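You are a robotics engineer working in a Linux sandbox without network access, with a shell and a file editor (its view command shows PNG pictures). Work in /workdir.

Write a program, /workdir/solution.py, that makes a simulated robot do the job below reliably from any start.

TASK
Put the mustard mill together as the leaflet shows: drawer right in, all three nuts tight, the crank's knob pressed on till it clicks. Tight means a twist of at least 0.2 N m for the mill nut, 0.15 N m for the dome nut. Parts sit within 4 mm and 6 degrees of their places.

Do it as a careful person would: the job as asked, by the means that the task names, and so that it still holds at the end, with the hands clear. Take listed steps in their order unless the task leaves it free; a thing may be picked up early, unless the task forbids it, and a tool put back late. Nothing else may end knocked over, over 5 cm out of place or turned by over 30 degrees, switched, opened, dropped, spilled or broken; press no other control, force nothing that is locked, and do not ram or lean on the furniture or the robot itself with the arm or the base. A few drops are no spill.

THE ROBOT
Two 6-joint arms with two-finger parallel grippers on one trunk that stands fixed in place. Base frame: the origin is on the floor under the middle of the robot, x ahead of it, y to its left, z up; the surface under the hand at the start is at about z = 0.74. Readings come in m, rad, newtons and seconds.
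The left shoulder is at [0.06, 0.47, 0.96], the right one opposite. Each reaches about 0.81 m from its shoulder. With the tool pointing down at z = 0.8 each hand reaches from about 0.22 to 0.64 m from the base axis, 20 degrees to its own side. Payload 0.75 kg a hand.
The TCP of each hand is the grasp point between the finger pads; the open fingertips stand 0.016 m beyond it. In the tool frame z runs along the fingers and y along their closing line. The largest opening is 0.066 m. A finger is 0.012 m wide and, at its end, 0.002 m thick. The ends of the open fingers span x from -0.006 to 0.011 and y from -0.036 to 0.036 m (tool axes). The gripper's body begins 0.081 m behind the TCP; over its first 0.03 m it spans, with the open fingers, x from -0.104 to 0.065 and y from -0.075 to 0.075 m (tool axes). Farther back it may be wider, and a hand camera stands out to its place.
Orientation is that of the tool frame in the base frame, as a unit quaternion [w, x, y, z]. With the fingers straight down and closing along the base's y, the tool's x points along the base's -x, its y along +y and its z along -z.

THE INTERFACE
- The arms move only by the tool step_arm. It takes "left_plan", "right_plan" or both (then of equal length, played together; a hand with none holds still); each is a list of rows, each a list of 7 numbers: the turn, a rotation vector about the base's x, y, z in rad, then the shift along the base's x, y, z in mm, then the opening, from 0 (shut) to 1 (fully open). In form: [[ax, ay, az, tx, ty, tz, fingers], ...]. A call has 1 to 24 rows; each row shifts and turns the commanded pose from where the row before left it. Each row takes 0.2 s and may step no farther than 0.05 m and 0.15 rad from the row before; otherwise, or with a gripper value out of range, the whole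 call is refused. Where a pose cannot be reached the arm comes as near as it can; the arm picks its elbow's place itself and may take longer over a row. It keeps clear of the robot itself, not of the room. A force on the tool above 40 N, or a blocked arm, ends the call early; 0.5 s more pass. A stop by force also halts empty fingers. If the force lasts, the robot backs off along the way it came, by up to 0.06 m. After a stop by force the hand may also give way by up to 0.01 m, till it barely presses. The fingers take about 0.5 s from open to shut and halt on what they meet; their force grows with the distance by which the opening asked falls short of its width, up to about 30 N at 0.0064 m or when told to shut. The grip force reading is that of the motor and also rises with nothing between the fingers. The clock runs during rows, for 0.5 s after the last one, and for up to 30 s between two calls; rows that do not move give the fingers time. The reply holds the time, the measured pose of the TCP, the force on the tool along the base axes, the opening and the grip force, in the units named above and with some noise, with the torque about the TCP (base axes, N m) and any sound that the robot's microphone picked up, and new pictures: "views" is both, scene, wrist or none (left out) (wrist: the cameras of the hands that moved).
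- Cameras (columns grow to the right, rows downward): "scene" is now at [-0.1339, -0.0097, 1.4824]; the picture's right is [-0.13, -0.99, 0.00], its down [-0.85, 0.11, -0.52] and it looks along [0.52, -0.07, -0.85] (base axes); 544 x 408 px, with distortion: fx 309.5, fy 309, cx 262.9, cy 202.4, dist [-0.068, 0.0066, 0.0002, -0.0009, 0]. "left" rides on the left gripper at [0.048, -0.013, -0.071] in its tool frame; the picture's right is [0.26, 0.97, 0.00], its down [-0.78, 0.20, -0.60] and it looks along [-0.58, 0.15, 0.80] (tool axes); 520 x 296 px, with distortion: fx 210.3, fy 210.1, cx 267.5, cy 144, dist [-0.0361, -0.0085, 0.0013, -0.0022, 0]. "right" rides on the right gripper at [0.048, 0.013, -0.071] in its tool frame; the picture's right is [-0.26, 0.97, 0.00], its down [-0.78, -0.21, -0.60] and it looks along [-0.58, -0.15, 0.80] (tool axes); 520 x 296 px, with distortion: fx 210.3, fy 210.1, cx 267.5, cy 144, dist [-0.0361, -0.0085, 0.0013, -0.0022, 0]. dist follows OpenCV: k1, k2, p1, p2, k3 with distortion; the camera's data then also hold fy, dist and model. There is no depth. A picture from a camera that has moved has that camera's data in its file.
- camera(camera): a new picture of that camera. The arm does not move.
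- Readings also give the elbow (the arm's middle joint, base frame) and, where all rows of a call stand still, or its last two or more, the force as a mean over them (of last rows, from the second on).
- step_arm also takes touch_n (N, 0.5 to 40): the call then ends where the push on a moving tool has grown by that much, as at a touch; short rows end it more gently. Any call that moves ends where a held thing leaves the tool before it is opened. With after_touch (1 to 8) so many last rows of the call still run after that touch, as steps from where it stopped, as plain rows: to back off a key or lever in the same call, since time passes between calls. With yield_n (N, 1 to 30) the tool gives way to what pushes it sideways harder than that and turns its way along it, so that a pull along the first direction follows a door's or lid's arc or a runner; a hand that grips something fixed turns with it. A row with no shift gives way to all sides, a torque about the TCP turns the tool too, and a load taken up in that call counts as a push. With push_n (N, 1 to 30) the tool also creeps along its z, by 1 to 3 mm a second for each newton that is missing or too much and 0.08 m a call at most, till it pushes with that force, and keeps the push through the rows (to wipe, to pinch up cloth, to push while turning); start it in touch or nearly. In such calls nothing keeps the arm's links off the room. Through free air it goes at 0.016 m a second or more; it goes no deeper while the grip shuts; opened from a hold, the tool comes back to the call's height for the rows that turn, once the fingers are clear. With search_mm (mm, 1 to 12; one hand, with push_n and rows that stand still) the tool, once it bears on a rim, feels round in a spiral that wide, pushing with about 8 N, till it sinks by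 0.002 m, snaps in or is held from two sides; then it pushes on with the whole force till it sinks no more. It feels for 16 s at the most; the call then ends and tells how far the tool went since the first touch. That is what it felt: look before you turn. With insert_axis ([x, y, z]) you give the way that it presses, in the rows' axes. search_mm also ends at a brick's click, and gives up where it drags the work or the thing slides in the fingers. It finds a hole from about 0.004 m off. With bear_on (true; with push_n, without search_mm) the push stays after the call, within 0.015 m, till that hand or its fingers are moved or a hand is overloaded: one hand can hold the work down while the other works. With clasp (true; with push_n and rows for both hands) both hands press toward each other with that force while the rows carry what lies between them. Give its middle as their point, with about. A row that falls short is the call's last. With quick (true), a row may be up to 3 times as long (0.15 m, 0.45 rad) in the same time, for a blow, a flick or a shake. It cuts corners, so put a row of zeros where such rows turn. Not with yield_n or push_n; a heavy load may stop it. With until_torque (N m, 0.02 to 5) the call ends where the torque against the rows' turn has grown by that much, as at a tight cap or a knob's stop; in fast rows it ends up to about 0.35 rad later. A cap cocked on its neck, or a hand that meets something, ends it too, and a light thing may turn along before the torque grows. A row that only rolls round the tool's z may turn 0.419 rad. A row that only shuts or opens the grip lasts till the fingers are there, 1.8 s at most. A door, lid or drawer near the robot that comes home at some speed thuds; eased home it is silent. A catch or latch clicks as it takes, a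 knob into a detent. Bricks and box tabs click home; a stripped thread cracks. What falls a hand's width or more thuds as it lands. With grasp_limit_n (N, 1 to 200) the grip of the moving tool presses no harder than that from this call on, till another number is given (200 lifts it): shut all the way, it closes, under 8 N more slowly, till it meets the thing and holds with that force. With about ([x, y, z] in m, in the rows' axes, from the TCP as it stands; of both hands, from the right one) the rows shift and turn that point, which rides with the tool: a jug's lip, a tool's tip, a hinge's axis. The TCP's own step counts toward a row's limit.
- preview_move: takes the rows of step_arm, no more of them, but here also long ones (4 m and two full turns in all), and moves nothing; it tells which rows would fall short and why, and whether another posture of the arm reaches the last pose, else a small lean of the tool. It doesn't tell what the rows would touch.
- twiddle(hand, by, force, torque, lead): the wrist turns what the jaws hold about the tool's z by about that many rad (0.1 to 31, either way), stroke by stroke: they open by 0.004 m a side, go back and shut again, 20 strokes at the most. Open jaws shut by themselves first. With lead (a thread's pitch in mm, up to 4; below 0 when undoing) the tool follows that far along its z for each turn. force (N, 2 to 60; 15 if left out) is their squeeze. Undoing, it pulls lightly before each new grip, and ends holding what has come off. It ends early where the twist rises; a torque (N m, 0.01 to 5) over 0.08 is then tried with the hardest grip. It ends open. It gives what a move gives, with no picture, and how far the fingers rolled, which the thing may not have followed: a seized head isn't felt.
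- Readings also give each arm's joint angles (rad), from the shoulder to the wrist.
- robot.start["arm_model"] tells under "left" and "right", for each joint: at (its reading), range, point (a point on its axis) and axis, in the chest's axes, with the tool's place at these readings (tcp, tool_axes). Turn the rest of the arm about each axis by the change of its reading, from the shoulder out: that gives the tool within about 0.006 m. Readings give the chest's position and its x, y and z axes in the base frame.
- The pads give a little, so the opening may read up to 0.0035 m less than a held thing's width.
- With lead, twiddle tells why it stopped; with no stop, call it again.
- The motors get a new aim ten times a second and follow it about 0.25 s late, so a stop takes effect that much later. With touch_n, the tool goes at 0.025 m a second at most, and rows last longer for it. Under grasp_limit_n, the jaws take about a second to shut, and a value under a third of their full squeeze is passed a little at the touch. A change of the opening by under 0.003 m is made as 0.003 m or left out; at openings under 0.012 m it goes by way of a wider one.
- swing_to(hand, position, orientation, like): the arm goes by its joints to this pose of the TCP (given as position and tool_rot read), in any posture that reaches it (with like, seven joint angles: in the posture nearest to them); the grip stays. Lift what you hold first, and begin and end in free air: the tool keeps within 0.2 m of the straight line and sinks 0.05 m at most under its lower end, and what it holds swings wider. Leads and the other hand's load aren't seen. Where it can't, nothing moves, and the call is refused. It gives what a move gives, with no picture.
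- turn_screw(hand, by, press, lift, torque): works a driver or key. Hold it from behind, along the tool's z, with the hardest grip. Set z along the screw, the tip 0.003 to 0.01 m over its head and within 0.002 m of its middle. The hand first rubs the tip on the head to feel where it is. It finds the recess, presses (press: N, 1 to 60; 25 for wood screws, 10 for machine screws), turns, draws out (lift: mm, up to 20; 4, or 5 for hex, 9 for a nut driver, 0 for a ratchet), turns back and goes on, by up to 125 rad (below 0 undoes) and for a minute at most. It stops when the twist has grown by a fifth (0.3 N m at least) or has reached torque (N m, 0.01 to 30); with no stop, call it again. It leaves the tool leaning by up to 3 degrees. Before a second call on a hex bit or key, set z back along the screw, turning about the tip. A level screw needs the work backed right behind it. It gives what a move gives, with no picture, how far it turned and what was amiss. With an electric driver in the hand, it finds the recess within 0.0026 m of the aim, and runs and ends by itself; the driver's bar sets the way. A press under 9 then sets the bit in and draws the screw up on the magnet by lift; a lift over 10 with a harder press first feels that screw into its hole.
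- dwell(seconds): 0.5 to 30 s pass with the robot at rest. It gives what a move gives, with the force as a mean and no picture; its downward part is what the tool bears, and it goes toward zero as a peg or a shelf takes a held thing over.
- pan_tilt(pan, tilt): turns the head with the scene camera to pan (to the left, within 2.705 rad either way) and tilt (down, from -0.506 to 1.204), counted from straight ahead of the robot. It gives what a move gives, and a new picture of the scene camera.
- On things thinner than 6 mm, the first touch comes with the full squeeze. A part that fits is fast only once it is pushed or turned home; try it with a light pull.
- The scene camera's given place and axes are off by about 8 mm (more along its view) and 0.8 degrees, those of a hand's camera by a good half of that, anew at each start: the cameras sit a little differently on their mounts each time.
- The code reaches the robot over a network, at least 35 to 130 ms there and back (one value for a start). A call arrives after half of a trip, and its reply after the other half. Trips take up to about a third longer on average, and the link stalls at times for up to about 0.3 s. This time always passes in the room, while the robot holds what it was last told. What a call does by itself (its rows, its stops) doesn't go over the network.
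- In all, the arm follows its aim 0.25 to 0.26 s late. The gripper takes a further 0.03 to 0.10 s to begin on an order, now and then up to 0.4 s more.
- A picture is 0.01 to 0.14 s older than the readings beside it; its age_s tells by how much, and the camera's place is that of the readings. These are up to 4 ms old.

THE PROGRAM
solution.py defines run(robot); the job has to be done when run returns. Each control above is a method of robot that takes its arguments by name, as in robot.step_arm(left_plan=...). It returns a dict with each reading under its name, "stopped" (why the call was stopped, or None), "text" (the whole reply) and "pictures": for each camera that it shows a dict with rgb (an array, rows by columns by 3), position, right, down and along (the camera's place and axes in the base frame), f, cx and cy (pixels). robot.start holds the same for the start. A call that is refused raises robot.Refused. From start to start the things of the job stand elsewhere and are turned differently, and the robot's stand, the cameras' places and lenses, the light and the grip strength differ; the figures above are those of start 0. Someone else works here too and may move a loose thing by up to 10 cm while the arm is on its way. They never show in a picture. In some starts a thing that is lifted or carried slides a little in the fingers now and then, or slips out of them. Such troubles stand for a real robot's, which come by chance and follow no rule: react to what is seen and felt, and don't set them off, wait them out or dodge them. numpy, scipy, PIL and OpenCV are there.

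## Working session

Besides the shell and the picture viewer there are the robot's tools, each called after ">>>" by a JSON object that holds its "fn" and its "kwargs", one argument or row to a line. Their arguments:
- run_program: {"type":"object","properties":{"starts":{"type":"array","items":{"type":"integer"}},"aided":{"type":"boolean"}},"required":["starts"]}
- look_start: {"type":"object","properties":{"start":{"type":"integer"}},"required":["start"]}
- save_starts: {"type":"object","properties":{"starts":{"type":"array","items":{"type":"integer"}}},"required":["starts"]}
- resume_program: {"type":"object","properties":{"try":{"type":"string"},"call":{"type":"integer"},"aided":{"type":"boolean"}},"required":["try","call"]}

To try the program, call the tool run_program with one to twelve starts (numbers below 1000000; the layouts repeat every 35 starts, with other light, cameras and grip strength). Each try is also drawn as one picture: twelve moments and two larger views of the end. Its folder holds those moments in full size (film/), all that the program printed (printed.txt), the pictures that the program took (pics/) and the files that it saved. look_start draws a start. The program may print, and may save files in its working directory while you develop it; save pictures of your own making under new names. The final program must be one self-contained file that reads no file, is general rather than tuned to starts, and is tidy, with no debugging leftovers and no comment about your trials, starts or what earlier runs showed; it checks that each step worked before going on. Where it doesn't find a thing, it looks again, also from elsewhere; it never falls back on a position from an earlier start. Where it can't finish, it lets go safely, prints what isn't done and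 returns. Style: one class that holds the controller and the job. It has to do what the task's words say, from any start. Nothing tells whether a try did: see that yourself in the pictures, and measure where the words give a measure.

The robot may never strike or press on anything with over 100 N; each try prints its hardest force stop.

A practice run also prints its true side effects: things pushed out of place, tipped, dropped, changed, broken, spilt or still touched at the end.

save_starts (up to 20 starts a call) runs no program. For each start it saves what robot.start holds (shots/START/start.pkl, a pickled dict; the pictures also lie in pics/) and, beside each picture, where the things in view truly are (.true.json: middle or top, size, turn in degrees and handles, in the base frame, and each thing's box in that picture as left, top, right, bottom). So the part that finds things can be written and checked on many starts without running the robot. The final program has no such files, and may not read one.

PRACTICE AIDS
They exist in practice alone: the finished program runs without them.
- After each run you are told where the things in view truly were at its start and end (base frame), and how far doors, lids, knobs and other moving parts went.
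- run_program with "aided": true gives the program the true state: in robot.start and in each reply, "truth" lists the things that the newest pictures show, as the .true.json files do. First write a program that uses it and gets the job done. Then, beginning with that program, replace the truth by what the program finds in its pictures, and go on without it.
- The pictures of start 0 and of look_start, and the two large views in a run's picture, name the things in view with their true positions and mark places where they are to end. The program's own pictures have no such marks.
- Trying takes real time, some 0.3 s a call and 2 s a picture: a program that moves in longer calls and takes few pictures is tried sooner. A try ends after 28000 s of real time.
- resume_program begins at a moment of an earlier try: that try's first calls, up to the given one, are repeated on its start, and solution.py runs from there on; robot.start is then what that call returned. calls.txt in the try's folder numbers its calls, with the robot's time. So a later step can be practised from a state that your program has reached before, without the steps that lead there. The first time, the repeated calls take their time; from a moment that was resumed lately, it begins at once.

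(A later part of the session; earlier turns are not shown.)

```bash
cd /workdir && export OMP_NUM_THREADS=1 && (python3 t_dry.py $(seq 0 17) > dry_a.txt 2>&1 &) ; (python3 t_dry.py $(seq 18 34) > dry_b.txt 2>&1 &) ; cat src/e_belief.py src/f_motion.py
```

```text
# ---------------------------------------------------------------- the controller and the job

SLACK = doubt_of(np.eye(4), 0.25, 0.7)
GRIPPED, SLIPPED = doubt_of(pose(PAD), (0.6, 0.8, 0.8), (0.7, 0.25, 0.7)), doubt_of(pose(PAD), (1.5, 7, 2), (4, 0.5, 4))
SHOVED, BOARD_RIM = doubt_of(np.eye(4), (0.01, 0.01, 3), (7, 7, 0.01)), outline(rectangle(*BOARD), 0, spacing=8)
CRANK_PLAY, CRANK_SWING = doubt_of(pose(5 * Z), (1, 3, 4), 0.05), doubt_of(np.eye(4), (0.2, 0.3, 4), 0.05)
CRANK_DROOP = turned_about(7 * X, turn(Y, 9))
TURNING = ('mill nut', 'crank', 'dome nut', 'knob')
STANDOFF, HOVER, OPEN_TO_TAKE, OPEN_TO_LEAVE = 50, 16, 18, 8
# The hold of this number lies on the part as taken at the pick, and as listed on the twin that goes to the seat.
Carry = namedtuple('Carry', 'cost name hand number taken seat step')


def sort_of(name):
    return name.rstrip(' 12')


def kind_of(name):
    return KINDS[sort_of(name)]


def cheapest(carries):
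    return min(filter(None, carries), key=lambda carry: carry.cost, default=None)


def raised(m, by):
    return pose(by * Z) @ m


def backed(tool, by):
    return tool @ pose(-by * Z)


class MillAssembler:
    """Keeps one belief about arms, cameras and parts in the mill's frame, and does the job by it."""

    def __init__(self, robot):
        self.robot, self.readings = robot, dict(robot.start)
        self.parents, self.poses, self.slots, self.doubt = {}, {}, {}, np.zeros((0, 0))
        self.parts, self.fitted, self.done, self.arms, self.leaflet = set(), [], [], {}, NOTHING
        self.view, self.unsure, self.tried, self.sounds, self.chance = None, None, Counter(), [], np.random.default_rng(0)
        self.believe('mill', None, np.eye(4), 0)
        self.believe('board', None, np.eye(4), 0.02 * SHOVED)
        self.believe('base', 'board', np.eye(4), 0)
        for hand in HANDS:
            joints = self.read_joints(hand)
            self.arms[hand] = SimpleNamespace(joints=joints, offsets=np.zeros(6), aim=tool_at(joints), opening=WIDEST,
                                              sides=np.zeros(6), load=None, grip=None, way_back=None)
            mount = inverse(pose(SHOULDERS[hand]) @ tool_at(joints)) @ picture_of(robot.start['pictures'][hand]).given
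            self.believe(hand + ' shoulder', 'base', pose(SHOULDERS[hand]), doubt_of(np.eye(4), 0.3, 3))
            self.believe(hand + ' joints', hand + ' shoulder', tool_at(joints), np.diag(np.radians([1, 0.7, 0.9, 2.5, 1.5, 2.5]) ** 2))
            self.believe(hand, hand + ' joints', np.eye(4), SLACK)
            self.believe(hand + ' camera', hand, mount, doubt_of(np.eye(4), (0.3, 0.5, 0.5), (3, 3, 7)))

    # ------------------------------------------------------------ the belief: a tree of poses with one covariance

    def believe(self, name, parent, m, doubt):
        """Sets a pose in its parent's frame anew, with a doubt that is unrelated to the others."""
        if name not in self.slots:
            self.slots[name] = slice(len(self.doubt), len(self.doubt) + 6)
            self.doubt = np.pad(self.doubt, (0, 6))
        slot = self.slots[name]
        self.doubt[slot] = self.doubt[:, slot] = 0
        self.doubt[slot, slot] = doubt
        self.parents[name], self.poses[name] = parent, m

    def loosen(self, name, doubt):
        self.doubt[self.slots[name], self.slots[name]] += doubt

    def where(self, name):
        return np.eye(4) if name is None else self.where(self.parents[name]) @ self.poses[name]

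    def slopes(self, name):
        """How a pose in the mill's frame moves with each entry of the belief."""
        if name is None:
            return np.zeros((6, len(self.doubt)))
        slopes = self.slopes(self.parents[name])
        if name.endswith(' joints'):
            arm = self.arms[name.split()[0]]
            own = adjoint(self.where(self.parents[name])) @ joint_motions(joint_frames(arm.joints + arm.offsets))
        else:
            own = adjoint(self.where(name))
        slopes[:, self.slots[name]] += own
        return slopes

    def correct(self, change):
        for name, slot in self.slots.items():
            if name.endswith(' joints'):
                arm = self.arms[name.split()[0]]
                arm.offsets += change[slot]
                self.poses[name] = tool_at(arm.joints + arm.offsets)
            else:
                self.poses[name] = self.poses[name] @ pose_of(change[slot])

    def read_joints(self, hand):
        w, x, y, z = self.readings[hand + '_tool_rot']
        tool = pose(np.array(self.readings[hand + '_position']) * 1000 - SHOULDERS[hand], Rotation.from_quat([x, y, z, w]).as_matrix())
        angles = np.delete(self.readings[hand + '_joint angles'], 2) * SENSE[hand]
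        joints = joints_for(tool, angles)
        return angles if joints is None else joints

    def width(self, hand):
        return self.readings[hand + '_gripper_width'] * 1000

    def call(self, control, **arguments):
        """Calls a control and takes in its readings. What no calibration explains fades as a hand moves on."""
        reply = getattr(self.robot, control)(**arguments)
        self.readings.update(reply)
        self.sounds.append(str(reply.get('heard')))
        for hand, arm in self.arms.items():
            arm.joints = self.read_joints(hand)
            tool, slot = tool_at(arm.joints + arm.offsets), self.slots[hand]
            kept = np.exp(-np.dot(apart(tool, self.poses[hand + ' joints']), (1, 3)) / 200)
            self.poses[hand + ' joints'], self.poses[hand] = tool, pose_of(kept * motion_of(self.poses[hand]))
            self.doubt[slot] *= kept
            self.doubt[:, slot] *= kept
            self.loosen(hand, (1 - kept ** 2) * SLACK)
        return reply

    # ------------------------------------------------------------ looking

    def snap(self, camera):
        return picture_of(self.call('camera', camera=camera)['pictures'][camera])

    def members(self, name, but):
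        """The parts that are looked for as one with a thing: with the mill, those that sit still on it."""
        return [part for part in self.fitted if name == 'mill' and sort_of(part) not in TURNING and part not in but]

    def shape_of(self, name, but=()):
        if name == 'mill':
            return join(MILL, *(moved(kind_of(part).shape, self.where(part)) for part in self.members(name, but)))
        return BOARD_RIM if name == 'board' else fingers(self.width(name), BLACK) if name in HANDS else kind_of(name).shape

    def furniture(self, but=()):
        """The solids of the table, of all that is on it, and of the robot's trunk."""
        shapes = [moved(bare(kind_of(name).shape), self.where(name)) for name in sorted(self.parts - set(but))]
        shapes += [moved(bare(join(moved(GROUND, pose(-3 * Z)), FIXTURES, self.leaflet)), self.where('board'))]
        return join(*shapes, moved(bare(TRUNK), self.where('base')), *[bare(MILL)] * ('mill' not in but))

    def hands_in_view(self, camera, but=()):
        shapes = {hand: fingers(self.width(hand), grow=0.7) if hand == camera else gripper(round(self.width(hand))) for hand in HANDS}
        return join(*(moved(bare(shape), self.where(hand)) for hand, shape in shapes.items() if hand not in but))

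    def scenery(self, camera, but):
        """The solids that may hide or back a thing, in the camera's frame."""
        return [moved(join(self.furniture(but), self.hands_in_view(camera, but)), inverse(self.where(camera + ' camera')))]

    def measure(self, camera, picture, name, but=()):
        """Fits a thing's shape to the picture; gives the fit and the change that it asks of the belief."""
        to_camera = inverse(self.where(camera + ' camera'))
        expected = to_camera @ self.where(name)
        slopes = adjoint(to_camera) @ (self.slopes(name) - self.slopes(camera + ' camera'))
        middle = kind_of(name).middle if name in self.parts else TOP * Z * (name == 'mill')
        doubt = slopes @ self.doubt @ slopes.T + doubt_of(expected @ pose(middle), 0.12, 0.2)
        found = fit(picture, self.shape_of(name, but), expected, doubt, self.scenery(camera, [name, *self.members(name, but)]))
        gain = np.linalg.solve(doubt, slopes @ self.doubt).T
        return found, gain @ motion_of(found.view @ inverse(expected)), gain @ (doubt - found.doubt) @ gain.T

    def observe(self, camera, picture, name, but=()):
        """Corrects the belief by where the picture shows the thing; tells whether it does show it.

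        Where a held part or the mill is found better by taking it to have slipped, it has.
        """
        best = self.measure(camera, picture, name, but)
        held = self.parents[name] in HANDS
        if held or name == 'mill' and best[0].match < 0.65 and best[0].count >= 40:
            carry, kept = adjoint(inverse(self.poses[name])), self.doubt.copy()
            self.loosen(*((name, carry @ SLIPPED @ carry.T) if held else ('board', SHOVED)))
            slipped = self.measure(camera, picture, name, but)
            if slipped[0].match > max(best[0].match + 0.1, 0.45 if held else 0.6):
                best = slipped
            else:
                self.doubt = kept
        found, change, learned = best
        if found.match < 0.45 or found.count < 12:
            return False
        self.correct(change)
        self.doubt -= (learned + learned.T) / 2
        return True

    def look(self, hand, *names):
        """Takes a picture and measures what the hand holds, the mill and the things named; gives those that were seen."""
        picture = self.snap(hand)
        if 'crank' in names and 'crank' in self.fitted:
            self.loosen('crank', CRANK_SWING if 'dome nut' in self.done else CRANK_PLAY)
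        seen = {name for name in (self.arms[hand].load or hand, 'mill', 'board', *names) if self.observe(hand, picture, name, names)}
        over = inverse(self.where('board'))
        self.view = View(picture, over @ self.where(hand + ' camera'), moved(self.hands_in_view(hand), over))
        return seen

    # ------------------------------------------------------------ moving

    def joints_to(self, hand, tool, near=PARKED, may_lean=False):
        """The joint readings at which the tool truly has this pose, or if it may lean, the nearest one in reach."""
        tool = inverse(self.where(hand + ' shoulder')) @ tool @ inverse(self.poses[hand])
        joints = joints_for(within_reach(tool, self.tip(hand)) if may_lean else tool, near)
        return None if joints is None else joints - self.arms[hand].offsets

    def take_command(self, hand):
        """Makes the arm's aim known, by sending it to where it is."""
        self.arms[hand].aim = tool_at(self.arms[hand].joints)
        with contextlib.suppress(self.robot.Refused):
            self.call('swing_to', hand=hand, position=self.readings[hand + '_position'],
                      orientation=self.readings[hand + '_tool_rot'], like=self.readings[hand + '_joint angles'])

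    def send(self, hand, aims):
        arm, rows = self.arms[hand], []
        for aim in aims:
            count = int(max(np.divide(apart(aim, arm.aim), (48, 8)))) + 1
            change = np.concatenate([vector_of(aim[:3, :3] @ arm.aim[:3, :3].T), aim[:3, 3] - arm.aim[:3, 3]])
            rows += [[*change / count, arm.opening / WIDEST]] * count
            arm.aim = aim
        for part in np.array_split(np.array(rows), -(-len(rows) // 24)):
            reply = self.call('step_arm', **{hand + '_plan': part.tolist()})
            if reply['stopped'] or 'out of reach' in reply['text']:
                arm.aim = tool_at(arm.joints)
                if not arm.load and 'left the tool' in reply['text']:
                    return  # the fingers slid round a tight nut
                raise RuntimeError(f"the {hand} arm {reply['stopped'] or 'fell short'}")

    def drive(self, hand, path, free=True, force=(0, 0, 0)):
        """Leads the joints along a path, aiming each beyond it by what it sags and sticks, and by what the force takes.

        Slight turns of the aim are left out, as the wrist follows them roughly. Where the arm ends in free air tells its true aim.
        """
        arm, aims = self.arms[hand], [self.arms[hand].aim]
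        last, load_kg = arm.joints.copy(), kind_of(arm.load).kg if arm.load else 0
        for joints in path:
            frames = joint_frames(joints)
            wanted = joints + joint_torques(frames, frames[-1][:3, 3], force) / STIFFNESS
            moving = np.abs(wanted - last) > LEAST_TURN
            arm.sides[moving], last[moving] = np.sign(wanted - last)[moving], wanted[moving]
            sag, band = joint_play(frames, load_kg)
            aims.append(tool_at(wanted - sag + arm.sides * band))
            if apart(*aims[-2:])[1] < 0.4:
                aims[-1][:3, :3] = aims[-2][:3, :3]
        self.send(hand, aims[1:])
        if free:
            arm.aim = between(arm.aim, tool_at(arm.joints - sag + arm.sides * band), 0.7)
        elif np.linalg.norm(self.where(hand)[:2, 3]) < 120:
            self.loosen('board', 0.001 * SHOVED)
        if arm.load:
            carry = adjoint(inverse(self.poses[arm.load]))
            self.loosen(arm.load, 0.05 * carry @ GRIPPED @ carry.T)

    def follow(self, hand, tools, **options):
        path = [self.arms[hand].joints]
        for tool in tools:
            path.append(self.joints_to(hand, tool, path[-1], may_lean=True))
            if path[-1] is None:
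                raise RuntimeError(f'the {hand} arm is out of reach')
        self.drive(hand, path[1:], **options)

    def tip(self, hand):
        """The point of the tool's frame that has to be exact: the foot of what it holds, or else the pads' middle."""
        load = self.arms[hand].load
        return self.poses[load][:3, 3] if load else PAD

    def slide(self, hand, tool, pace=8.0, leeway=0.7, **options):
        """Moves the tip straight to where this tool pose has it, by about pace a row; turns within the leeway are left out."""
        start = self.where(hand)
        if apart(start, tool)[1] < leeway:
            tool = pose(apply(tool, self.tip(hand)) - apply(start, self.tip(hand))) @ start
        count = int(1.3 * max(apart(start, tool)) / pace) + 1
        self.follow(hand, [between(start, tool, np.sin(np.pi / 2 * (i + 1) / count)) for i in range(count)], **options)

    def steer(self, hand, tool, within):
        """Slides to a pose in free air till the tip is there, asking less with each try."""
        for allowed in within + np.array([0, 0.2, 0.5, 0.9, 1.5, 3]):
            self.slide(hand, tool)
            if np.linalg.norm(apply(tool, self.tip(hand)) - apply(self.where(hand), self.tip(hand))) < allowed:
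                return
        raise RuntimeError(f'something holds the {hand} hand back')

    def set_opening(self, hand, opening):
        """Sets the fingers, and waits till they are there or have shut on something."""
        arm = self.arms[hand]
        arm.opening = float(np.clip(opening, 0, WIDEST))
        for _ in range(3):
            self.send(hand, [arm.aim])
            wider = self.width(hand) - arm.opening
            if abs(wider) < 2.5 or wider > 0 and self.readings[hand + '_gripper_force'] > 15:
                return

    def grip(self, hand, width):
        """Shuts the fingers; tells whether they hold something of this width."""
        for _ in range(3):
            self.set_opening(hand, 0)
            if self.width(hand) < width + 2.5:
                break
        return -4.5 < self.width(hand) - width < 2.5

    def obstacles(self, but=(), hand=None, tools=()):
        """The solids and the surface points of all that stands about, and of a hand where it is and at further tool poses."""
        names = [name for name in sorted(self.parts) if name not in but and self.parents[name] != OTHER.get(hand, '')]
        board, trunk = self.where('board'), moved(TRUNK, self.where('base'))
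        solids = [bare(MILL), moved(bare(join(FIXTURES, self.leaflet)), board), bare(trunk)]
        solids += [moved(bare(kind_of(name).shape), self.where(name)) for name in names]
        points = [MILL_SKIN, apply(board, FIXTURES_SKIN), apply(board, self.leaflet.points), trunk.points]
        points += [apply(self.where(name), kind_of(name).skin) for name in names]
        for tool in [self.where(hand), *tools] if hand else []:
            solids.append(moved(bare(gripper(round(self.width(hand)))), tool))
            points.append(apply(tool, hand_skin(round(self.width(hand)))))
        return join(*solids), np.concatenate(points)

    def clearance(self, hand, joints, body, obstacles):
        """How far the hand's body and its forearm stay from the ground, and from all else."""
        frames = self.where(hand + ' shoulder') @ np.array(joint_frames(joints + self.arms[hand].offsets))
        tool, (solids, points) = frames[-1] @ self.poses[hand], obstacles
        corners, near = apply(tool, body.points), apply(inverse(tool), points)
        near = near[(np.abs(near - (-20, 0, -55)) < (130, 100, 200)).all(1)]
        return gap(GROUND, apply(inverse(self.where('board')), corners)), min(gap(body, near), gap(solids, corners), gap(FOREARM_SOLID, apply(inverse(frames[3]), points[::3])))

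    def route(self, hand, goal):
        """Postures to pass on a clear way to the goal's joints: straight if it can be, else drawn back or arched, else roundabout."""
        arm, obstacles = self.arms[hand], self.obstacles(hand=OTHER[hand])
        body = gripper(round(max(arm.opening, self.width(hand))))
        if arm.load:
            points = apply(self.poses[arm.load], kind_of(arm.load).skin)
            spread = unit(np.array(list(itertools.product((-1, 0, 1), repeat=3))))
            body = join(body, solid(points[np.unique((points @ spread.T).argmax(0))]))
        ends = [min(self.clearance(hand, q, body, obstacles)) for q in (arm.joints, goal)]
        chance, arch = np.random.default_rng(0), np.array([0, -1, 0, 0, 0.5, 0])
        for attempt in range(200):
            back, shares = ((0, (0, 1)), (0, (0.3, 0.7)), (60, (0, 1)))[attempt % 3]
            first, last = (drawn_back(q, back) for q in (arm.joints, goal))
            stops = [first + s * (last - first) + 0.06 * min(attempt // 3, 8) * arch for s in shares]
            if attempt > 26:
                stops = [q + chance.normal(0, (0.2, 0.15, 0.3, 0.2, 0.2, 0.3)) for q in stops]
            way = [arm.joints, first, *stops, last, goal]
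            path = joint_path(way, 12.0)
            slope = 2 * np.arange(len(path)) - 1.5
            wanted = np.minimum(np.minimum(ends[0] + slope, ends[1] + slope[::-1]), 20)
            if all((LIMITS[:, 0] < q).all() and (q < LIMITS[:, 1]).all() and q[2] > 0.33 for q in stops) and all(
                    min(self.clearance(hand, path[i], body, obstacles)) > wanted[i] for i in chance.permutation(len(path))):
                return way
        raise RuntimeError(f'the {hand} arm has no clear way')

    def travel(self, hand, tool=None):
        """Takes the hand on a clear way to a tool pose, or to its parking place."""
        goal = PARKED if tool is None else self.joints_to(hand, tool, may_lean=True)
        if tool is None and np.abs(self.arms[hand].joints - PARKED).max() < 0.1:
            return
        if goal is None:
            raise RuntimeError(f'the {hand} arm is out of reach')
        self.drive(hand, joint_path(self.route(hand, goal), 28.0, eased=True)[1:])
```

```bash
cd /workdir && cat src/g_handle.py
```

```text
    # ------------------------------------------------------------ choosing holds

    def burden(self, hand, stations, obstacles, bound=np.inf):
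        """How hard it is for the hand to take up these (tool pose, opening); infinite if it can't, or if over the bound."""
        postures = [self.joints_to(hand, tool) for tool, _ in stations]
        cost, rooms = max(map(strain, postures)), np.full(2, np.inf)
        for joints, (_, opening) in zip(postures, stations):
            if cost >= bound or rooms.min() < 1.5:
                return np.inf
            rooms = np.minimum(rooms, self.clearance(hand, joints, gripper(round(opening)), obstacles))
        return cost + 4 * np.exp((1.5 - rooms) / 3).sum() if rooms.min() >= 1.5 else np.inf

    def easiest(self, hand, options, stations_of, obstacles):
        """Of several tool poses the index of the one whose stations are easiest, and its burden."""
        strains = [strain(self.joints_to(hand, tool)) for tool in options]
        best, least = None, np.inf
        for i in np.argsort(strains):
            if strains[i] < least:
                cost = self.burden(hand, stations_of(options[i]), obstacles, least)
                best, least = (i, cost) if cost < least else (best, least)
        return best, least

    def takings(self, name, lying_at, obstacles, among=None):
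        """For each (hand, number of the hold) that can pick the part up: the burden, and the hold as it lies on the part."""
        kind_, found = kind_of(name), {}
        lying_at = raised(lying_at, max(-gap(GROUND, apply(inverse(self.where('board')) @ lying_at, kind_.skin)), 0))
        for hand, number in itertools.product(HANDS, range(len(kind_.holds))) if among is None else among:
            hold = kind_.holds[number]
            twins, opening = [twin @ hold.tool for twin in kind_.twins], min(hold.width + OPEN_TO_TAKE, WIDEST)
            best, cost = self.easiest(hand, [lying_at @ tool for tool in twins], lambda tool: [
                (backed(tool, back), opening) for back in (0, 15, STANDOFF)] + [(raised(tool, 25), opening)], obstacles)
            if best is not None:
                found[hand, number] = cost + hold.cost + 3 * self.tried[name, hand, number], twins[best]
        return found

    def placings(self, name, step, obstacles, among=None):
        """For each (hand, number of the hold) that can bring the part to one of the step's seats: the burden, and the seat."""
        kind_, found, far = kind_of(name), {}, step.clear + HOVER
        seats = [seat @ twin for seat in step.seats for twin in kind_.twins[:len(SPINS)]]
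        lane = [pose(out * step.way) for out in np.linspace(far, 0, int(far / 25) + 1, endpoint=False)]
        lane += [pose(rotation=turn(Z, side * 0.7 * step.twist)) for side in (1, -1) if step.twist > 5]
        for hand, number in itertools.product(HANDS, range(len(kind_.holds))) if among is None else among:
            hold = kind_.holds[number]
            opening = min(hold.width + OPEN_TO_LEAVE, WIDEST)
            best, cost = self.easiest(hand, [seat @ hold.tool for seat in seats], lambda tool: [
                (backed(tool, back), opening) for back in (0, 15, 30, STANDOFF)] + [(out @ tool, hold.width) for out in lane], obstacles)
            if best is not None and (hold.firm or not step.gates):
                found[hand, number] = cost, seats[best]
        return found

    def best_carry(self, name, takings, placings, step):
        return cheapest(Carry(takings[key][0] + cost, name, *key, takings[key][1], seat, step)
                        for key, (cost, seat) in placings.items() if key in takings)

    def free_places(self, name, rest, obstacles):
        """Steps that set a part down on the board where it is in nothing's way; those in reach of both hands first."""
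        kind_, (solids, points), board = kind_of(name), obstacles, self.where('board')
        spots = apply(board, list(itertools.product(range(BOARD[0] + 30, BOARD[1] - 30, 30), range(-300, 301, 30), [0])))
        room = cKDTree(points * (1, 1, 0)).query(spots)[0]
        if 'drawer' not in [name, *self.fitted]:
            room[np.abs(spots[:, 1]) < 120] = 0
        if name == 'cone' and rest[2, 2] > 0.9 and np.linalg.norm(self.offset(name, board @ CONE_STAND)) > 10:
            yield Step([board @ CONE_STAND], Z, 6, (6,), on='board')
        sideways = np.abs(spots[:, 1] - self.where('base')[1, 3])
        for i in np.argsort(sideways / 4 + spots[:, 0] / 8 - np.minimum(room, 70)):
            for yaw in range(0, 360 // len(kind_.twins), 30) if rest[2, 2] > 0.9 else range(0, 360, 45):
                seat = pose(spots[i], turn(Z, yaw)) @ rest
                part = apply(seat, kind_.skin)
                if room[i] > 25 and gap(solids, part) > 8 and (apply(inverse(board), part)[:, 0] > BOARD[0]).all() and (
                        cKDTree(part[::5]).query(points[::3], distance_upper_bound=15)[0] > 15).all():
                    yield Step([seat], on='board')

    def plan_aside(self, name, takings, onward, obstacles):
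        """The best carry to a free place from which one of the onward holds can take the part, with the cost of both; or None."""
        for rest in kind_of(name).rests[:1 if self.where(name)[2, 2] > 0.9 else 2]:
            options = []
            for step in itertools.islice(self.free_places(name, rest, obstacles), 150):
                further = self.takings(name, step.seats[0], obstacles, onward)
                carry = further and self.best_carry(name, takings, self.placings(name, step, obstacles, takings), step)
                if carry:
                    options.append(carry._replace(cost=carry.cost + min(cost + onward[key][0] for key, (cost, _) in further.items())))
                if len(options) == 6 or options and step.gates:
                    break
            if options:
                return cheapest(options)
        return None

    def step_for(self, name):
        """The part's step in the mill's frame, less the seat that its like has taken."""
        step = STEPS[sort_of(name)]
        under = pose(CRANK_Z * Z, turn(Z, self.crank_heading())) if step.on == 'crank' and 'crank' in self.fitted else np.eye(4)
        taken = [self.where(other)[:3, 3] for other in self.fitted if other != name and sort_of(other) == sort_of(name)]
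        return step._replace(seats=[under @ seat for seat in step.seats if all(np.linalg.norm(seat[:3, 3] - at) > 40 for at in taken)])

    def plan(self, name):
        """The next carry: of the part to its seat, or else to where it can be held better, or else of what is in its way."""
        step, place = self.step_for(name), self.where(name)
        loose = sorted(self.parts - {name, *self.fitted}, key=lambda other: min(
            np.linalg.norm(self.offset(other, m)) for m in (place, pose(step.clear * step.way) @ step.seats[0])))
        for without in [[]] + [[other] for other in loose[:4]] + [loose[:2], loose[:4]]:
            obstacles = self.obstacles(but=[name, *without])
            takings, placings = self.takings(name, place, obstacles), self.placings(name, step, obstacles)
            carry = self.best_carry(name, takings, placings, step)
            if takings and placings and (not carry or carry.cost > 7):
                carry = cheapest([carry, self.plan_aside(name, takings, placings, obstacles)])
            if carry and not without:
                return carry
            for other in without if carry else []:
                obstacles = self.obstacles(but=[other])
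                onward = self.placings(other, self.step_for(other), obstacles)
                carry = self.plan_aside(other, self.takings(other, self.where(other), obstacles), onward, obstacles)
                if carry:
                    return carry._replace(cost=carry.cost + 20)
        return None

    # ------------------------------------------------------------ picking and placing

    def offset(self, name, seat):
        return self.where(name)[:3, 3] - seat[:3, 3]

    def shortfall(self, name):
        """How far a part is from the nearest of its seats, along its way and across it."""
        step = self.step_for(name)
        offset = min((self.offset(name, seat) for seat in step.seats), key=np.linalg.norm)
        return offset @ step.way, np.linalg.norm(np.cross(offset, step.way))

    def tool_for(self, hand, part):
        """The tool's pose that gives the held part this pose."""
        return part @ inverse(self.poses[self.arms[hand].load])

    def way_out(self, name):
        """The step that would bring a part to where it is now: by its own way if it is in the mill, else from above."""
        step, (along, across) = STEPS[sort_of(name)], self.shortfall(name)
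        if across < 9 and -15 < along < step.clear + 5:
            return Step([self.where(name)], step.way, step.clear - along)
        return Step([self.where(name)], Z, 14)

    def lift(self, hand):
        step = self.way_out(self.arms[hand].load)
        self.slide(hand, pose((step.clear + HOVER) * step.way) @ self.where(hand), free=False)

    def pick(self, carry):
        """Closes in on the part by sight, grips it and lifts it."""
        name, hand, arm, hold = carry.name, carry.hand, self.arms[carry.hand], kind_of(carry.name).holds[carry.number]
        arm.opening = min(hold.width + OPEN_TO_TAKE, WIDEST)
        self.travel(hand, backed(self.where(name) @ carry.taken, STANDOFF))
        self.loosen(name, doubt_of(pose(kind_of(name).middle, self.where(name)[:3, :3].T), (0.5, 0.5, 2), (1.5, 1.5, 0.5)))
        for back in (22, 0):
            if name not in self.look(hand, name):
                raise RuntimeError(f'the {name} is not where it was')
            if not back:
                self.slide(hand, backed(self.where(name) @ carry.taken, 5))
            self.steer(hand, backed(self.where(name) @ carry.taken, back), 1.5 if back else 0.7)
        if not self.grip(hand, hold.width):
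            raise RuntimeError(f'the grip missed the {name}')
        slip = inverse(self.where(hand)) @ self.where(name) @ carry.taken
        slip[1, 3] = 0
        self.believe(name, hand, slip @ inverse(hold.tool), adjoint(hold.tool) @ GRIPPED @ adjoint(hold.tool).T)
        arm.load, arm.grip, arm.way_back = name, self.width(hand), self.way_out(name)
        self.lift(hand)
        if name not in self.look(hand):
            raise RuntimeError(f'the {name} is not seen in the hand')

    def post(self, hand, target, across, lean=55, back=90, tools=()):
        """Posts a free hand where its camera sees the target across a direction, clear of the other hand's tool poses."""
        obstacles, best, least = self.obstacles(hand=OTHER[hand], tools=tools), None, np.inf
        for azimuth, steeper, farther in itertools.product(range(-180, 180, 15), (25, 10, -5, -20), (0, 40, 80)):
            tool = backed(pose(target, aimed(azimuth, lean - steeper)), back + farther)
            joints, eye = self.joints_to(hand, tool), (tool @ self.poses[hand + ' camera'])[:3, 3]
            cost = strain(joints) + (farther + abs(steeper)) / 40 + 5 * (unit(across) @ unit(target - eye)) ** 2
            if cost < least and min(self.clearance(hand, joints, gripper(WIDEST), obstacles)) > 30 and (
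                    (1 - cast(obstacles[0], eye, (target - eye)[None])[0][0]) * np.linalg.norm(target - eye) < 60):
                best, least = tool, cost
        if best is not None:
            self.arms[hand].opening = WIDEST
            self.travel(hand, best)
        return best is not None

    def kept_up(self, seat, step):
        """A seat as it is now: one on the crank swings along with that."""
        return pose(apply(self.where('crank'), (CRANK_ARM, 0, 10)), seat[:3, :3]) if step.on == 'crank' else seat

    def pass_gate(self, name, seat, step, gate, before, watcher):
        """Brings the held part past a gate; where it catches, it feels round for the way in, backs off and tries again."""
        hand, way, across = self.parents[name], step.way, np.cross(Y, step.way)
        depth = max(gate - 6, -2)

        def tool(out, aside, twist=0):
            return self.tool_for(hand, pose(out * way + aside[0] * Y + aside[1] * across) @ seat @ pose(rotation=turn(Z, twist)))

        for attempt in range(8):
            aside = level(137.5 * attempt) * np.sqrt(max(attempt - 1, 0))
            for out, camera in ((8, hand), (5, watcher), (2.5, None)):
                if camera:
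                    self.look(camera, *[name] * (camera != hand), *['crank'] * (step.on == 'crank'))
                    seat = self.kept_up(seat, step)
                self.slide(hand, tool(min(gate + out, before), aside), 5, free=before > gate + 20)
            self.slide(hand, tool(depth, aside), 3, free=False)
            if self.offset(name, seat) @ way > (gate + max(depth, 0)) / 2:
                shares = np.linspace(0, 1, 18 + step.twist)[1:]
                self.follow(hand, [tool(depth, aside + 1.6 * np.sin(np.pi * s) * level(40 * i), step.twist * np.sin(2 * np.pi * s))
                                   for i, s in enumerate(shares)], free=False)
            if self.offset(name, seat) @ way < (gate + max(depth, 0)) / 2:
                return
            self.slide(hand, tool(min(gate + 13, before), aside), 5, free=False)
        raise RuntimeError(f'the {name} does not go in')

    def place(self, hand, seat, step):
        """Takes the held part to its seat, with the other hand watching where it has to fit; gives the hands that see it."""
        name, watcher, before = self.arms[hand].load, hand, np.inf
        self.travel(hand, self.tool_for(hand, pose((step.clear + HOVER) * step.way) @ seat))
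        if step.gates:
            tools = [self.tool_for(hand, seat @ pose(rotation=turn(Z, side * step.twist))) for side in (1, -1)]
            target = seat[:3, 3] + (step.gates[-1] + 5) * step.way
            if self.post(OTHER[hand], target, target - self.where(hand + ' camera')[:3, 3], tools=tools + [backed(tools[0], STANDOFF)]):
                watcher = OTHER[hand]
                self.look(watcher, name)
        self.look(hand)
        if step.clear > max(step.gates, default=0) + 5:
            self.steer(hand, self.tool_for(hand, pose((step.clear + 5) * step.way) @ seat), 1.0)
        for gate in step.gates:
            self.pass_gate(name, seat, step, gate, before, watcher)
            before = gate - 1
        for out in [3] * (before > 7) + [-2]:
            self.slide(hand, self.tool_for(hand, pose(out * step.way) @ self.kept_up(seat, step)), free=False)
        return sorted({hand, watcher})

    def draw_back(self, hand, opening):
        self.set_opening(hand, opening)
        self.slide(hand, backed(self.where(hand), STANDOFF), free=False)

    def let_go(self, hand, on):
        """Opens the fingers a little and draws them back; the part stays on the thing named."""
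        arm, name = self.arms[hand], self.arms[hand].load
        self.believe(name, on, inverse(self.where(on)) @ self.where(name), doubt_of(pose(kind_of(name).middle), 1.5, 1.2))
        arm.load = None
        self.draw_back(hand, self.width(hand) + OPEN_TO_LEAVE + 1.5)

    def move(self, carry):
        """Carries a part, and looks whether it has come to rest as planned."""
        name, hand = carry.name, carry.hand
        self.travel(OTHER[hand])
        self.unsure = name
        self.tried[name, hand, carry.number] += 1
        self.pick(carry)
        cameras = self.place(hand, carry.seat, carry.step)
        self.let_go(hand, carry.step.on)
        if name == 'crank' and carry.step.on == 'mill':
            self.believe(name, 'mill', self.where(name) @ CRANK_DROOP, 3 * CRANK_PLAY + doubt_of(np.eye(4), 0, 1))
        if not [camera for camera in cameras if name in self.look(camera, name) and (name != 'crank' or self.crank_looks_red())]:
            raise RuntimeError(f'the {name} is not where it was put')
        self.unsure = None
```

```bash
cd /workdir && cat src/h_screw.py src/j_job.py
```

```text
    # ------------------------------------------------------------ screwing and pressing

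    def easy_run(self, hand, tools, opening, obstacles):
        """Through how many of the tool poses the hand can go at ease, free to draw back; less a little for the strain."""
        joints, count = self.joints_to(hand, tools[0]), 0
        for tool in tools:
            joints = self.joints_to(hand, tool, PARKED if joints is None else joints)
            if strain(joints) > 3 or strain(self.joints_to(hand, backed(tool, STANDOFF), joints)) > 8 or (
                    min(self.clearance(hand, joints, gripper(opening), obstacles)) < 2):
                break
            count += 1 - strain(joints) / 3 / len(tools)
        return count

    def longest_arc(self, hand, tool_of, opening, obstacles):
        """The longest clockwise run of azimuths, up to 150 degrees, through which the hand can go at ease."""
        best, start = np.zeros(0), 180
        while start > -180:
            azimuths = start - 5 * np.arange(31)
            count = int(np.ceil(self.easy_run(hand, [tool_of(azimuth) for azimuth in azimuths], opening, obstacles)))
            best, start = max(best, azimuths[:count], key=len), start - 5 * (count + 1)
        return best

    def twist_after(self, hand, name, tools):
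        """Goes through the tool poses; gives the torque then read against a clockwise turn of the nut, in N m."""
        self.follow(hand, tools, free=False)
        lever = (self.where(hand)[:3, 3] - self.where(name)[:3, 3]) / 1000
        return (self.readings[hand + '_ft_torque'] + np.cross(lever, self.readings[hand + '_force']))[2]

    def tighten(self, name, hands):
        """Runs a nut down its thread stroke by stroke, till three grips in a row have met the twist at which it is tight.

        A first stroke with open fingers tells how much of the twist read is the arm's own friction. As that varies along the arc,
        each of the three grips has to meet the twist farther along it.
        """
        (seat_z, tight), opening, marks = THREADS[sort_of(name)], 36, [name] + ['crank'] * ('crank' in self.fitted)

        def tool(azimuth, lean, lower=0.0):
            x, y, z = self.where(name)[:3, 3]
            return pose((x, y, max(z + 10.5, seat_z + 12.5) - lower), aimed(azimuth, lean)) @ pose(-PAD)

        first = self.where(name)[2, 3]
        arcs = [(self.longest_arc(hand, lambda azimuth: tool(azimuth, lean, max(first - seat_z - 3, -1)), opening,
                                  self.obstacles([name], OTHER[hand] if len(hands) == 1 else None)), hand, lean)
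                for hand in hands for lean in (0, 15, 25, 30, 35, 40, 45, 50)]
        arc, hand, lean = max(arcs, key=lambda option: len(option[0]))
        if len(arc) < 7:
            raise RuntimeError(f'no hand can turn the {name}')
        if len(hands) > 1:
            self.travel(OTHER[hand])
        self.arms[hand].opening, self.unsure = opening, name
        self.travel(hand, backed(tool(arc[0], lean), 30))
        if name not in self.look(hand, *marks):
            raise RuntimeError(f'the {name} is not on its thread')
        self.steer(hand, tool(arc[0], lean), 1.5)
        friction = np.median([self.twist_after(hand, name, [tool(azimuth, lean) for azimuth in leg]) for leg in np.array_split(arc[1:], 5)])
        turned, reached, firm = 0, arc[-1], 0
        self.note('friction', hand, lean, arc[0], arc[-1], friction)
        while firm < 3:
            if turned > 3600 or turned > 1080 and self.where(name)[2, 3] > max(first - PITCH, seat_z + 3):
                raise RuntimeError(f'the {name} does not get tight')
            way_back = np.linspace(reached, arc[0], int((arc[0] - reached) / 7) + 2)
            self.follow(hand, [tool(azimuth, lean) for azimuth in way_back[1:]])
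            for _ in range(3):
                self.look(hand, *marks)
                self.steer(hand, tool(arc[0], lean), 1.0)
                if self.grip(hand, 26):
                    break
                self.set_opening(hand, opening)
            else:
                raise RuntimeError(f'the grip missed the {name}')
            top, twists = self.where(name)[2, 3], []
            legs = np.array_split(arc[1:], len(arc) // 2 if firm or top < seat_z + 1 else 1)
            for count, leg in enumerate(legs):
                twist = self.twist_after(hand, name, [tool(azimuth, lean, 1.5 if turned < 400 else 0.5) for azimuth in leg])
                met, reached = twist - friction > tight and count >= min(2 * firm, len(legs) // 2) or self.readings['stopped'], leg[-1]
                twists.append(twist - friction)
                if met:
                    break
            self.note('STROKE', turned, f'gap {top - seat_z:.2f}', (np.array(twists) * 100).round().astype(int), self.readings['stopped'] or '', truth=marks)
            if self.readings['stopped']:
                reached = min(arc, key=lambda azimuth: apart(tool(azimuth, lean), self.where(hand))[1])
            turned, firm = turned + arc[0] - reached, firm + 1 if met and top < seat_z + 2.5 else 0
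            self.set_opening(hand, opening)
            self.poses[name][2, 3] = max(top - PITCH * (arc[0] - reached) / 360, seat_z)
            self.loosen(name, doubt_of(np.eye(4), 0, (0.03, 0.03, 0.25)))
            self.look(hand, *marks)
        self.draw_back(hand, opening)
        self.unsure = None

    def crank_heading(self):
        return heading(self.where('crank')[:3, 0]) % 360

    def lead_crank(self, goal, hands):
        """Turns the crank toward an azimuth, as far as one of the hands can, with the open fingers astride its end; gives that hand."""
        def tool(azimuth, lean, skew):
            end = CRANK_ARM * level(azimuth) + (CRANK_Z + (4 if 'dome nut' in self.done else -1)) * Z
            return backed(pose(end, aimed(azimuth + 180 + skew, lean)) @ pose(-PAD), -5)

        def way():
            return np.linspace(self.crank_heading(), goal, int(abs(goal - self.crank_heading()) / 4) + 2)

        obstacles = self.obstacles(but=['crank', 'knob'])
        runs = {(hand, lean, skew): self.easy_run(hand, [backed(tool(way()[0], lean, skew), STANDOFF)] + [
            tool(azimuth, lean, skew) for azimuth in way()], 40, obstacles) - abs(skew) / 200 - abs(lean - 58) / 100
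            for hand in hands for lean in (45, 58, 70) for skew in (-30, -15, 0, 15, 30)}
        hand, *slant = best = max(runs, key=runs.get)
        self.note('LEAD', best, runs[best], len(way()))
        if runs[best] < 1:
            raise RuntimeError('no hand can turn the crank')
        end = way()[min(round(runs[best] - 0.6), len(way())) - 1]
        self.travel(OTHER[hand])
        self.arms[hand].opening = 40
        self.travel(hand, backed(tool(self.crank_heading(), *slant), STANDOFF))
        for back in (25, 0):
            self.check_crank(hand)
            self.steer(hand, backed(tool(self.crank_heading(), *slant), back), 1.0)
        self.set_opening(hand, 28 if 'knob' in self.fitted else 25)
        goal = end + np.sign(end - self.crank_heading())
        self.follow(hand, [tool(azimuth, *slant) for azimuth in way()], free=False)
        reached = min(way(), key=lambda azimuth: apart(tool(azimuth, *slant), self.where(hand))[0])
        self.poses['crank'] = pose(rotation=turn(Z, reached - self.crank_heading())) @ self.poses['crank']
        self.look(hand, 'crank')
        return hand

    def crank_looks_red(self):
        """Whether the last picture is red where the crank is thought to be, as the leaflet's drawings can feign its edges."""
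        picture, along = self.view.picture, apply(inverse(self.view.camera) @ self.lie_of('crank'), lattice(range(-8, 87, 2), [0], [5]))
        return np.percentile(sample(picture.tone, project(picture.lens, along)) @ HUE_AXES[2], 25) < -0.1

    def check_crank(self, hand):
        """Looks whether the crank stands on the mill as thought; if not, takes the swing that fits best for the next try."""
        if 'crank' in self.look(hand, 'crank'):
            return
        swung, matches = [pose(rotation=turn(Z, swing)) @ self.poses['crank'] for swing in range(0, 360, 10)], []
        for self.poses['crank'] in swung:
            found = self.measure(hand, self.view.picture, 'crank')[0]
            matches.append(found.match * min(found.count / 60, 1))
        self.poses['crank'] = swung[np.argmax(matches) * (max(matches) > 0.5)]
        raise RuntimeError('the crank is not where it was')

    def point_crank(self):
        """Turns the crank to where the leaflet shows it."""
        for _ in range(6):
            if abs(self.crank_heading() - CRANK_SHOWN) < 3:
                return
            hand = self.lead_crank(CRANK_SHOWN, HANDS)
            self.draw_back(hand, 40)
            self.check_crank(hand)
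        raise RuntimeError('the crank does not stay as the leaflet shows it')

    def press_knob(self):
        """Presses on the knob with the shut fingertips, harder and harder till it clicks."""
        def tool(azimuth, lean, above):
            top = self.where('knob')[:3, 3] + (KNOB_TOP + above) * Z
            return pose(top, aimed(azimuth, lean)) @ pose((-PAD[0] - 5 * (lean > 0), 0, -15))

        obstacles = self.obstacles(but=['knob'])
        cost, hand, *slant = min(
            (self.burden(hand, [(tool(azimuth, lean, above), 0) for above in (-8, 25)], obstacles) + lean / 10, hand, azimuth, lean)
            for hand, lean, azimuth in itertools.product(HANDS, (0, 15, 25, 35, 45), range(0, 360, 15)))
        self.note('PRESS', cost, hand, slant)
        if cost == np.inf:
            raise RuntimeError('no hand can press the knob')
        self.travel(OTHER[hand])
        self.arms[hand].opening, self.unsure = WIDEST, 'knob'
        self.travel(hand, tool(*slant, 25))
        if 'knob' not in self.look(hand, 'crank', 'knob'):
            raise RuntimeError('the knob is not on its pin')
        self.set_opening(hand, 0)
        self.steer(hand, tool(*slant, 5), 0.7)
        self.slide(hand, tool(*slant, -1), 3, free=False)
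        for force in range(4, 53, 4):
            self.follow(hand, [tool(*slant, -1)] * 2, free=False, force=-force * Z)
            self.note('force', force, np.array(self.readings[hand + '_force']))
            if self.clicked() or self.readings[hand + '_force'][2] > 33:
                break
        self.slide(hand, tool(*slant, 25), free=False)
        self.set_opening(hand, WIDEST)
        self.loosen('knob', doubt_of(np.eye(4), 1, (0.5, 0.5, 2)))
        if 'knob' not in self.look(hand, 'crank', 'knob') or not self.clicked():
            raise RuntimeError('the knob does not click')
        self.unsure = None

    def clicked(self):
        return any(word in sound for sound in self.sounds for word in ('snap', 'click'))

    # ------------------------------------------------------------ the job

    def seated(self, name):
        """Whether a part is on its seat; a nut, anywhere on its thread; the crank droops till its nut is on."""
        along, across = self.shortfall(name)
        deepest = -12 if sort_of(name) in THREADS else -4
        highest, tilt = (6.5, 22) if name == 'crank' else (3.5, 16 if sort_of(name) in TURNING else 6)
        return deepest < along < highest and across < 4 and angle_between(self.where(name)[:3, 2], Z) < tilt

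    def secure(self, name):
        """Takes a seated part to be one with the mill, and screws or presses it home if it needs that."""
        if name not in self.fitted:
            step, m = self.step_for(name), self.where(name)
            seat = min(step.seats, key=lambda seat: np.linalg.norm(self.offset(name, seat)))[:3, 3]
            place = (*seat[:2], m[2, 3]) if sort_of(name) in TURNING else m[:3, 3] * (1, 1, 0) + seat * Z
            m = pose(place, m[:3, :3] if name == 'crank' else turn_between(m[:3, 2], Z) @ m[:3, :3])
            self.believe(name, step.on, inverse(self.where(step.on)) @ m, doubt_of(np.eye(4), 0.3, (0.5, 0.5, 0.5)))
            self.fitted.append(name)
        if sort_of(name) == 'mill nut':
            self.tighten(name, HANDS)
        elif name == 'dome nut':
            self.lead_crank(CRANK_HELD, ['left'])
            self.tighten(name, ['right'])
            self.believe('crank', 'mill', pose(CRANK_Z * Z, turn(Z, self.crank_heading())), doubt_of(np.eye(4), 0.5, 0.3))
            self.draw_back('left', 40)
        elif name == 'knob' and not self.clicked():
            self.press_knob()
        self.done.append(name)

    def put_on(self, sort):
        """Carries parts till all of this sort are home."""
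        for _ in range(10):
            names = [name for name in PARTS if sort_of(name) == sort and name not in self.done]
            if not names:
                return
            self.find_parts()
            seated = [name for name in names if name in self.fitted or self.seated(name)]
            if seated:
                self.secure(seated[0])
                continue
            carry = cheapest(self.plan(name) for name in names)
            if not carry:
                self.unsure = names[0]
                raise RuntimeError(f'no hand can bring the {sort} to its place')
            self.sounds.clear()
            self.move(carry)
        raise RuntimeError(f'the {sort} does not stay in its place')

    def recover(self):
        """Gets both hands out of what they were at. A part still held goes back; the one in question is to be found anew."""
        for hand in sorted(HANDS, key=lambda hand: bool(self.arms[hand].load)):
            arm = self.arms[hand]
            if arm.load and self.width(hand) > max(arm.grip - 4, arm.grip / 2):
                self.lift(hand)
                self.take_command(hand)
                self.place(hand, arm.way_back.seats[0], arm.way_back)
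                self.let_go(hand, 'board')
            elif arm.load:
                name, arm.load = arm.load, None
                m = self.lie_of(name)
                self.believe(name, 'board', raised(m, -apply(m, kind_of(name).skin)[:, 2].min()), np.eye(6))
                self.draw_back(hand, arm.grip + OPEN_TO_LEAVE)
            elif min(self.clearance(hand, arm.joints, gripper(round(self.width(hand))), self.obstacles())) < 20:
                self.draw_back(hand, max(self.width(hand) + OPEN_TO_LEAVE, arm.opening))
            self.take_command(hand)
            self.travel(hand)
            self.take_command(hand)
        self.parts.discard(self.unsure)
        self.fitted, self.unsure = [name for name in self.fitted if name in self.parts], None

    def persist(self, action, *arguments):
        """Tries a step of the job again after each trouble."""
        for attempt in range(7):
            try:
                if attempt:
                    self.recover()
                return action(*arguments)
            except Exception as trouble:
                print(f'Trouble: {trouble}.')
                self.note('TROUBLE', trouble)
        raise RuntimeError('the trouble lasts')

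    def assemble(self):
        try:
            self.persist(self.find_mill)
            for sort in STEPS:
                if sort == 'knob':
                    self.persist(self.point_crank)
                self.persist(self.put_on, sort)
            self.persist(self.point_crank)
            print('The mustard mill is put together.')
        except RuntimeError as trouble:
            undone = [name for name in PARTS if name not in self.done] or ['turning the crank as the leaflet shows it']
            print(f"Stopped, as {trouble}. Not done: {', '.join(undone)}.")
        with contextlib.suppress(RuntimeError):
            self.persist(self.recover)

    def note(self, *a, **k):
        pass

    def note_finds(self, *a, **k):
        pass


def run(robot):
    MillAssembler(robot).assemble()
```

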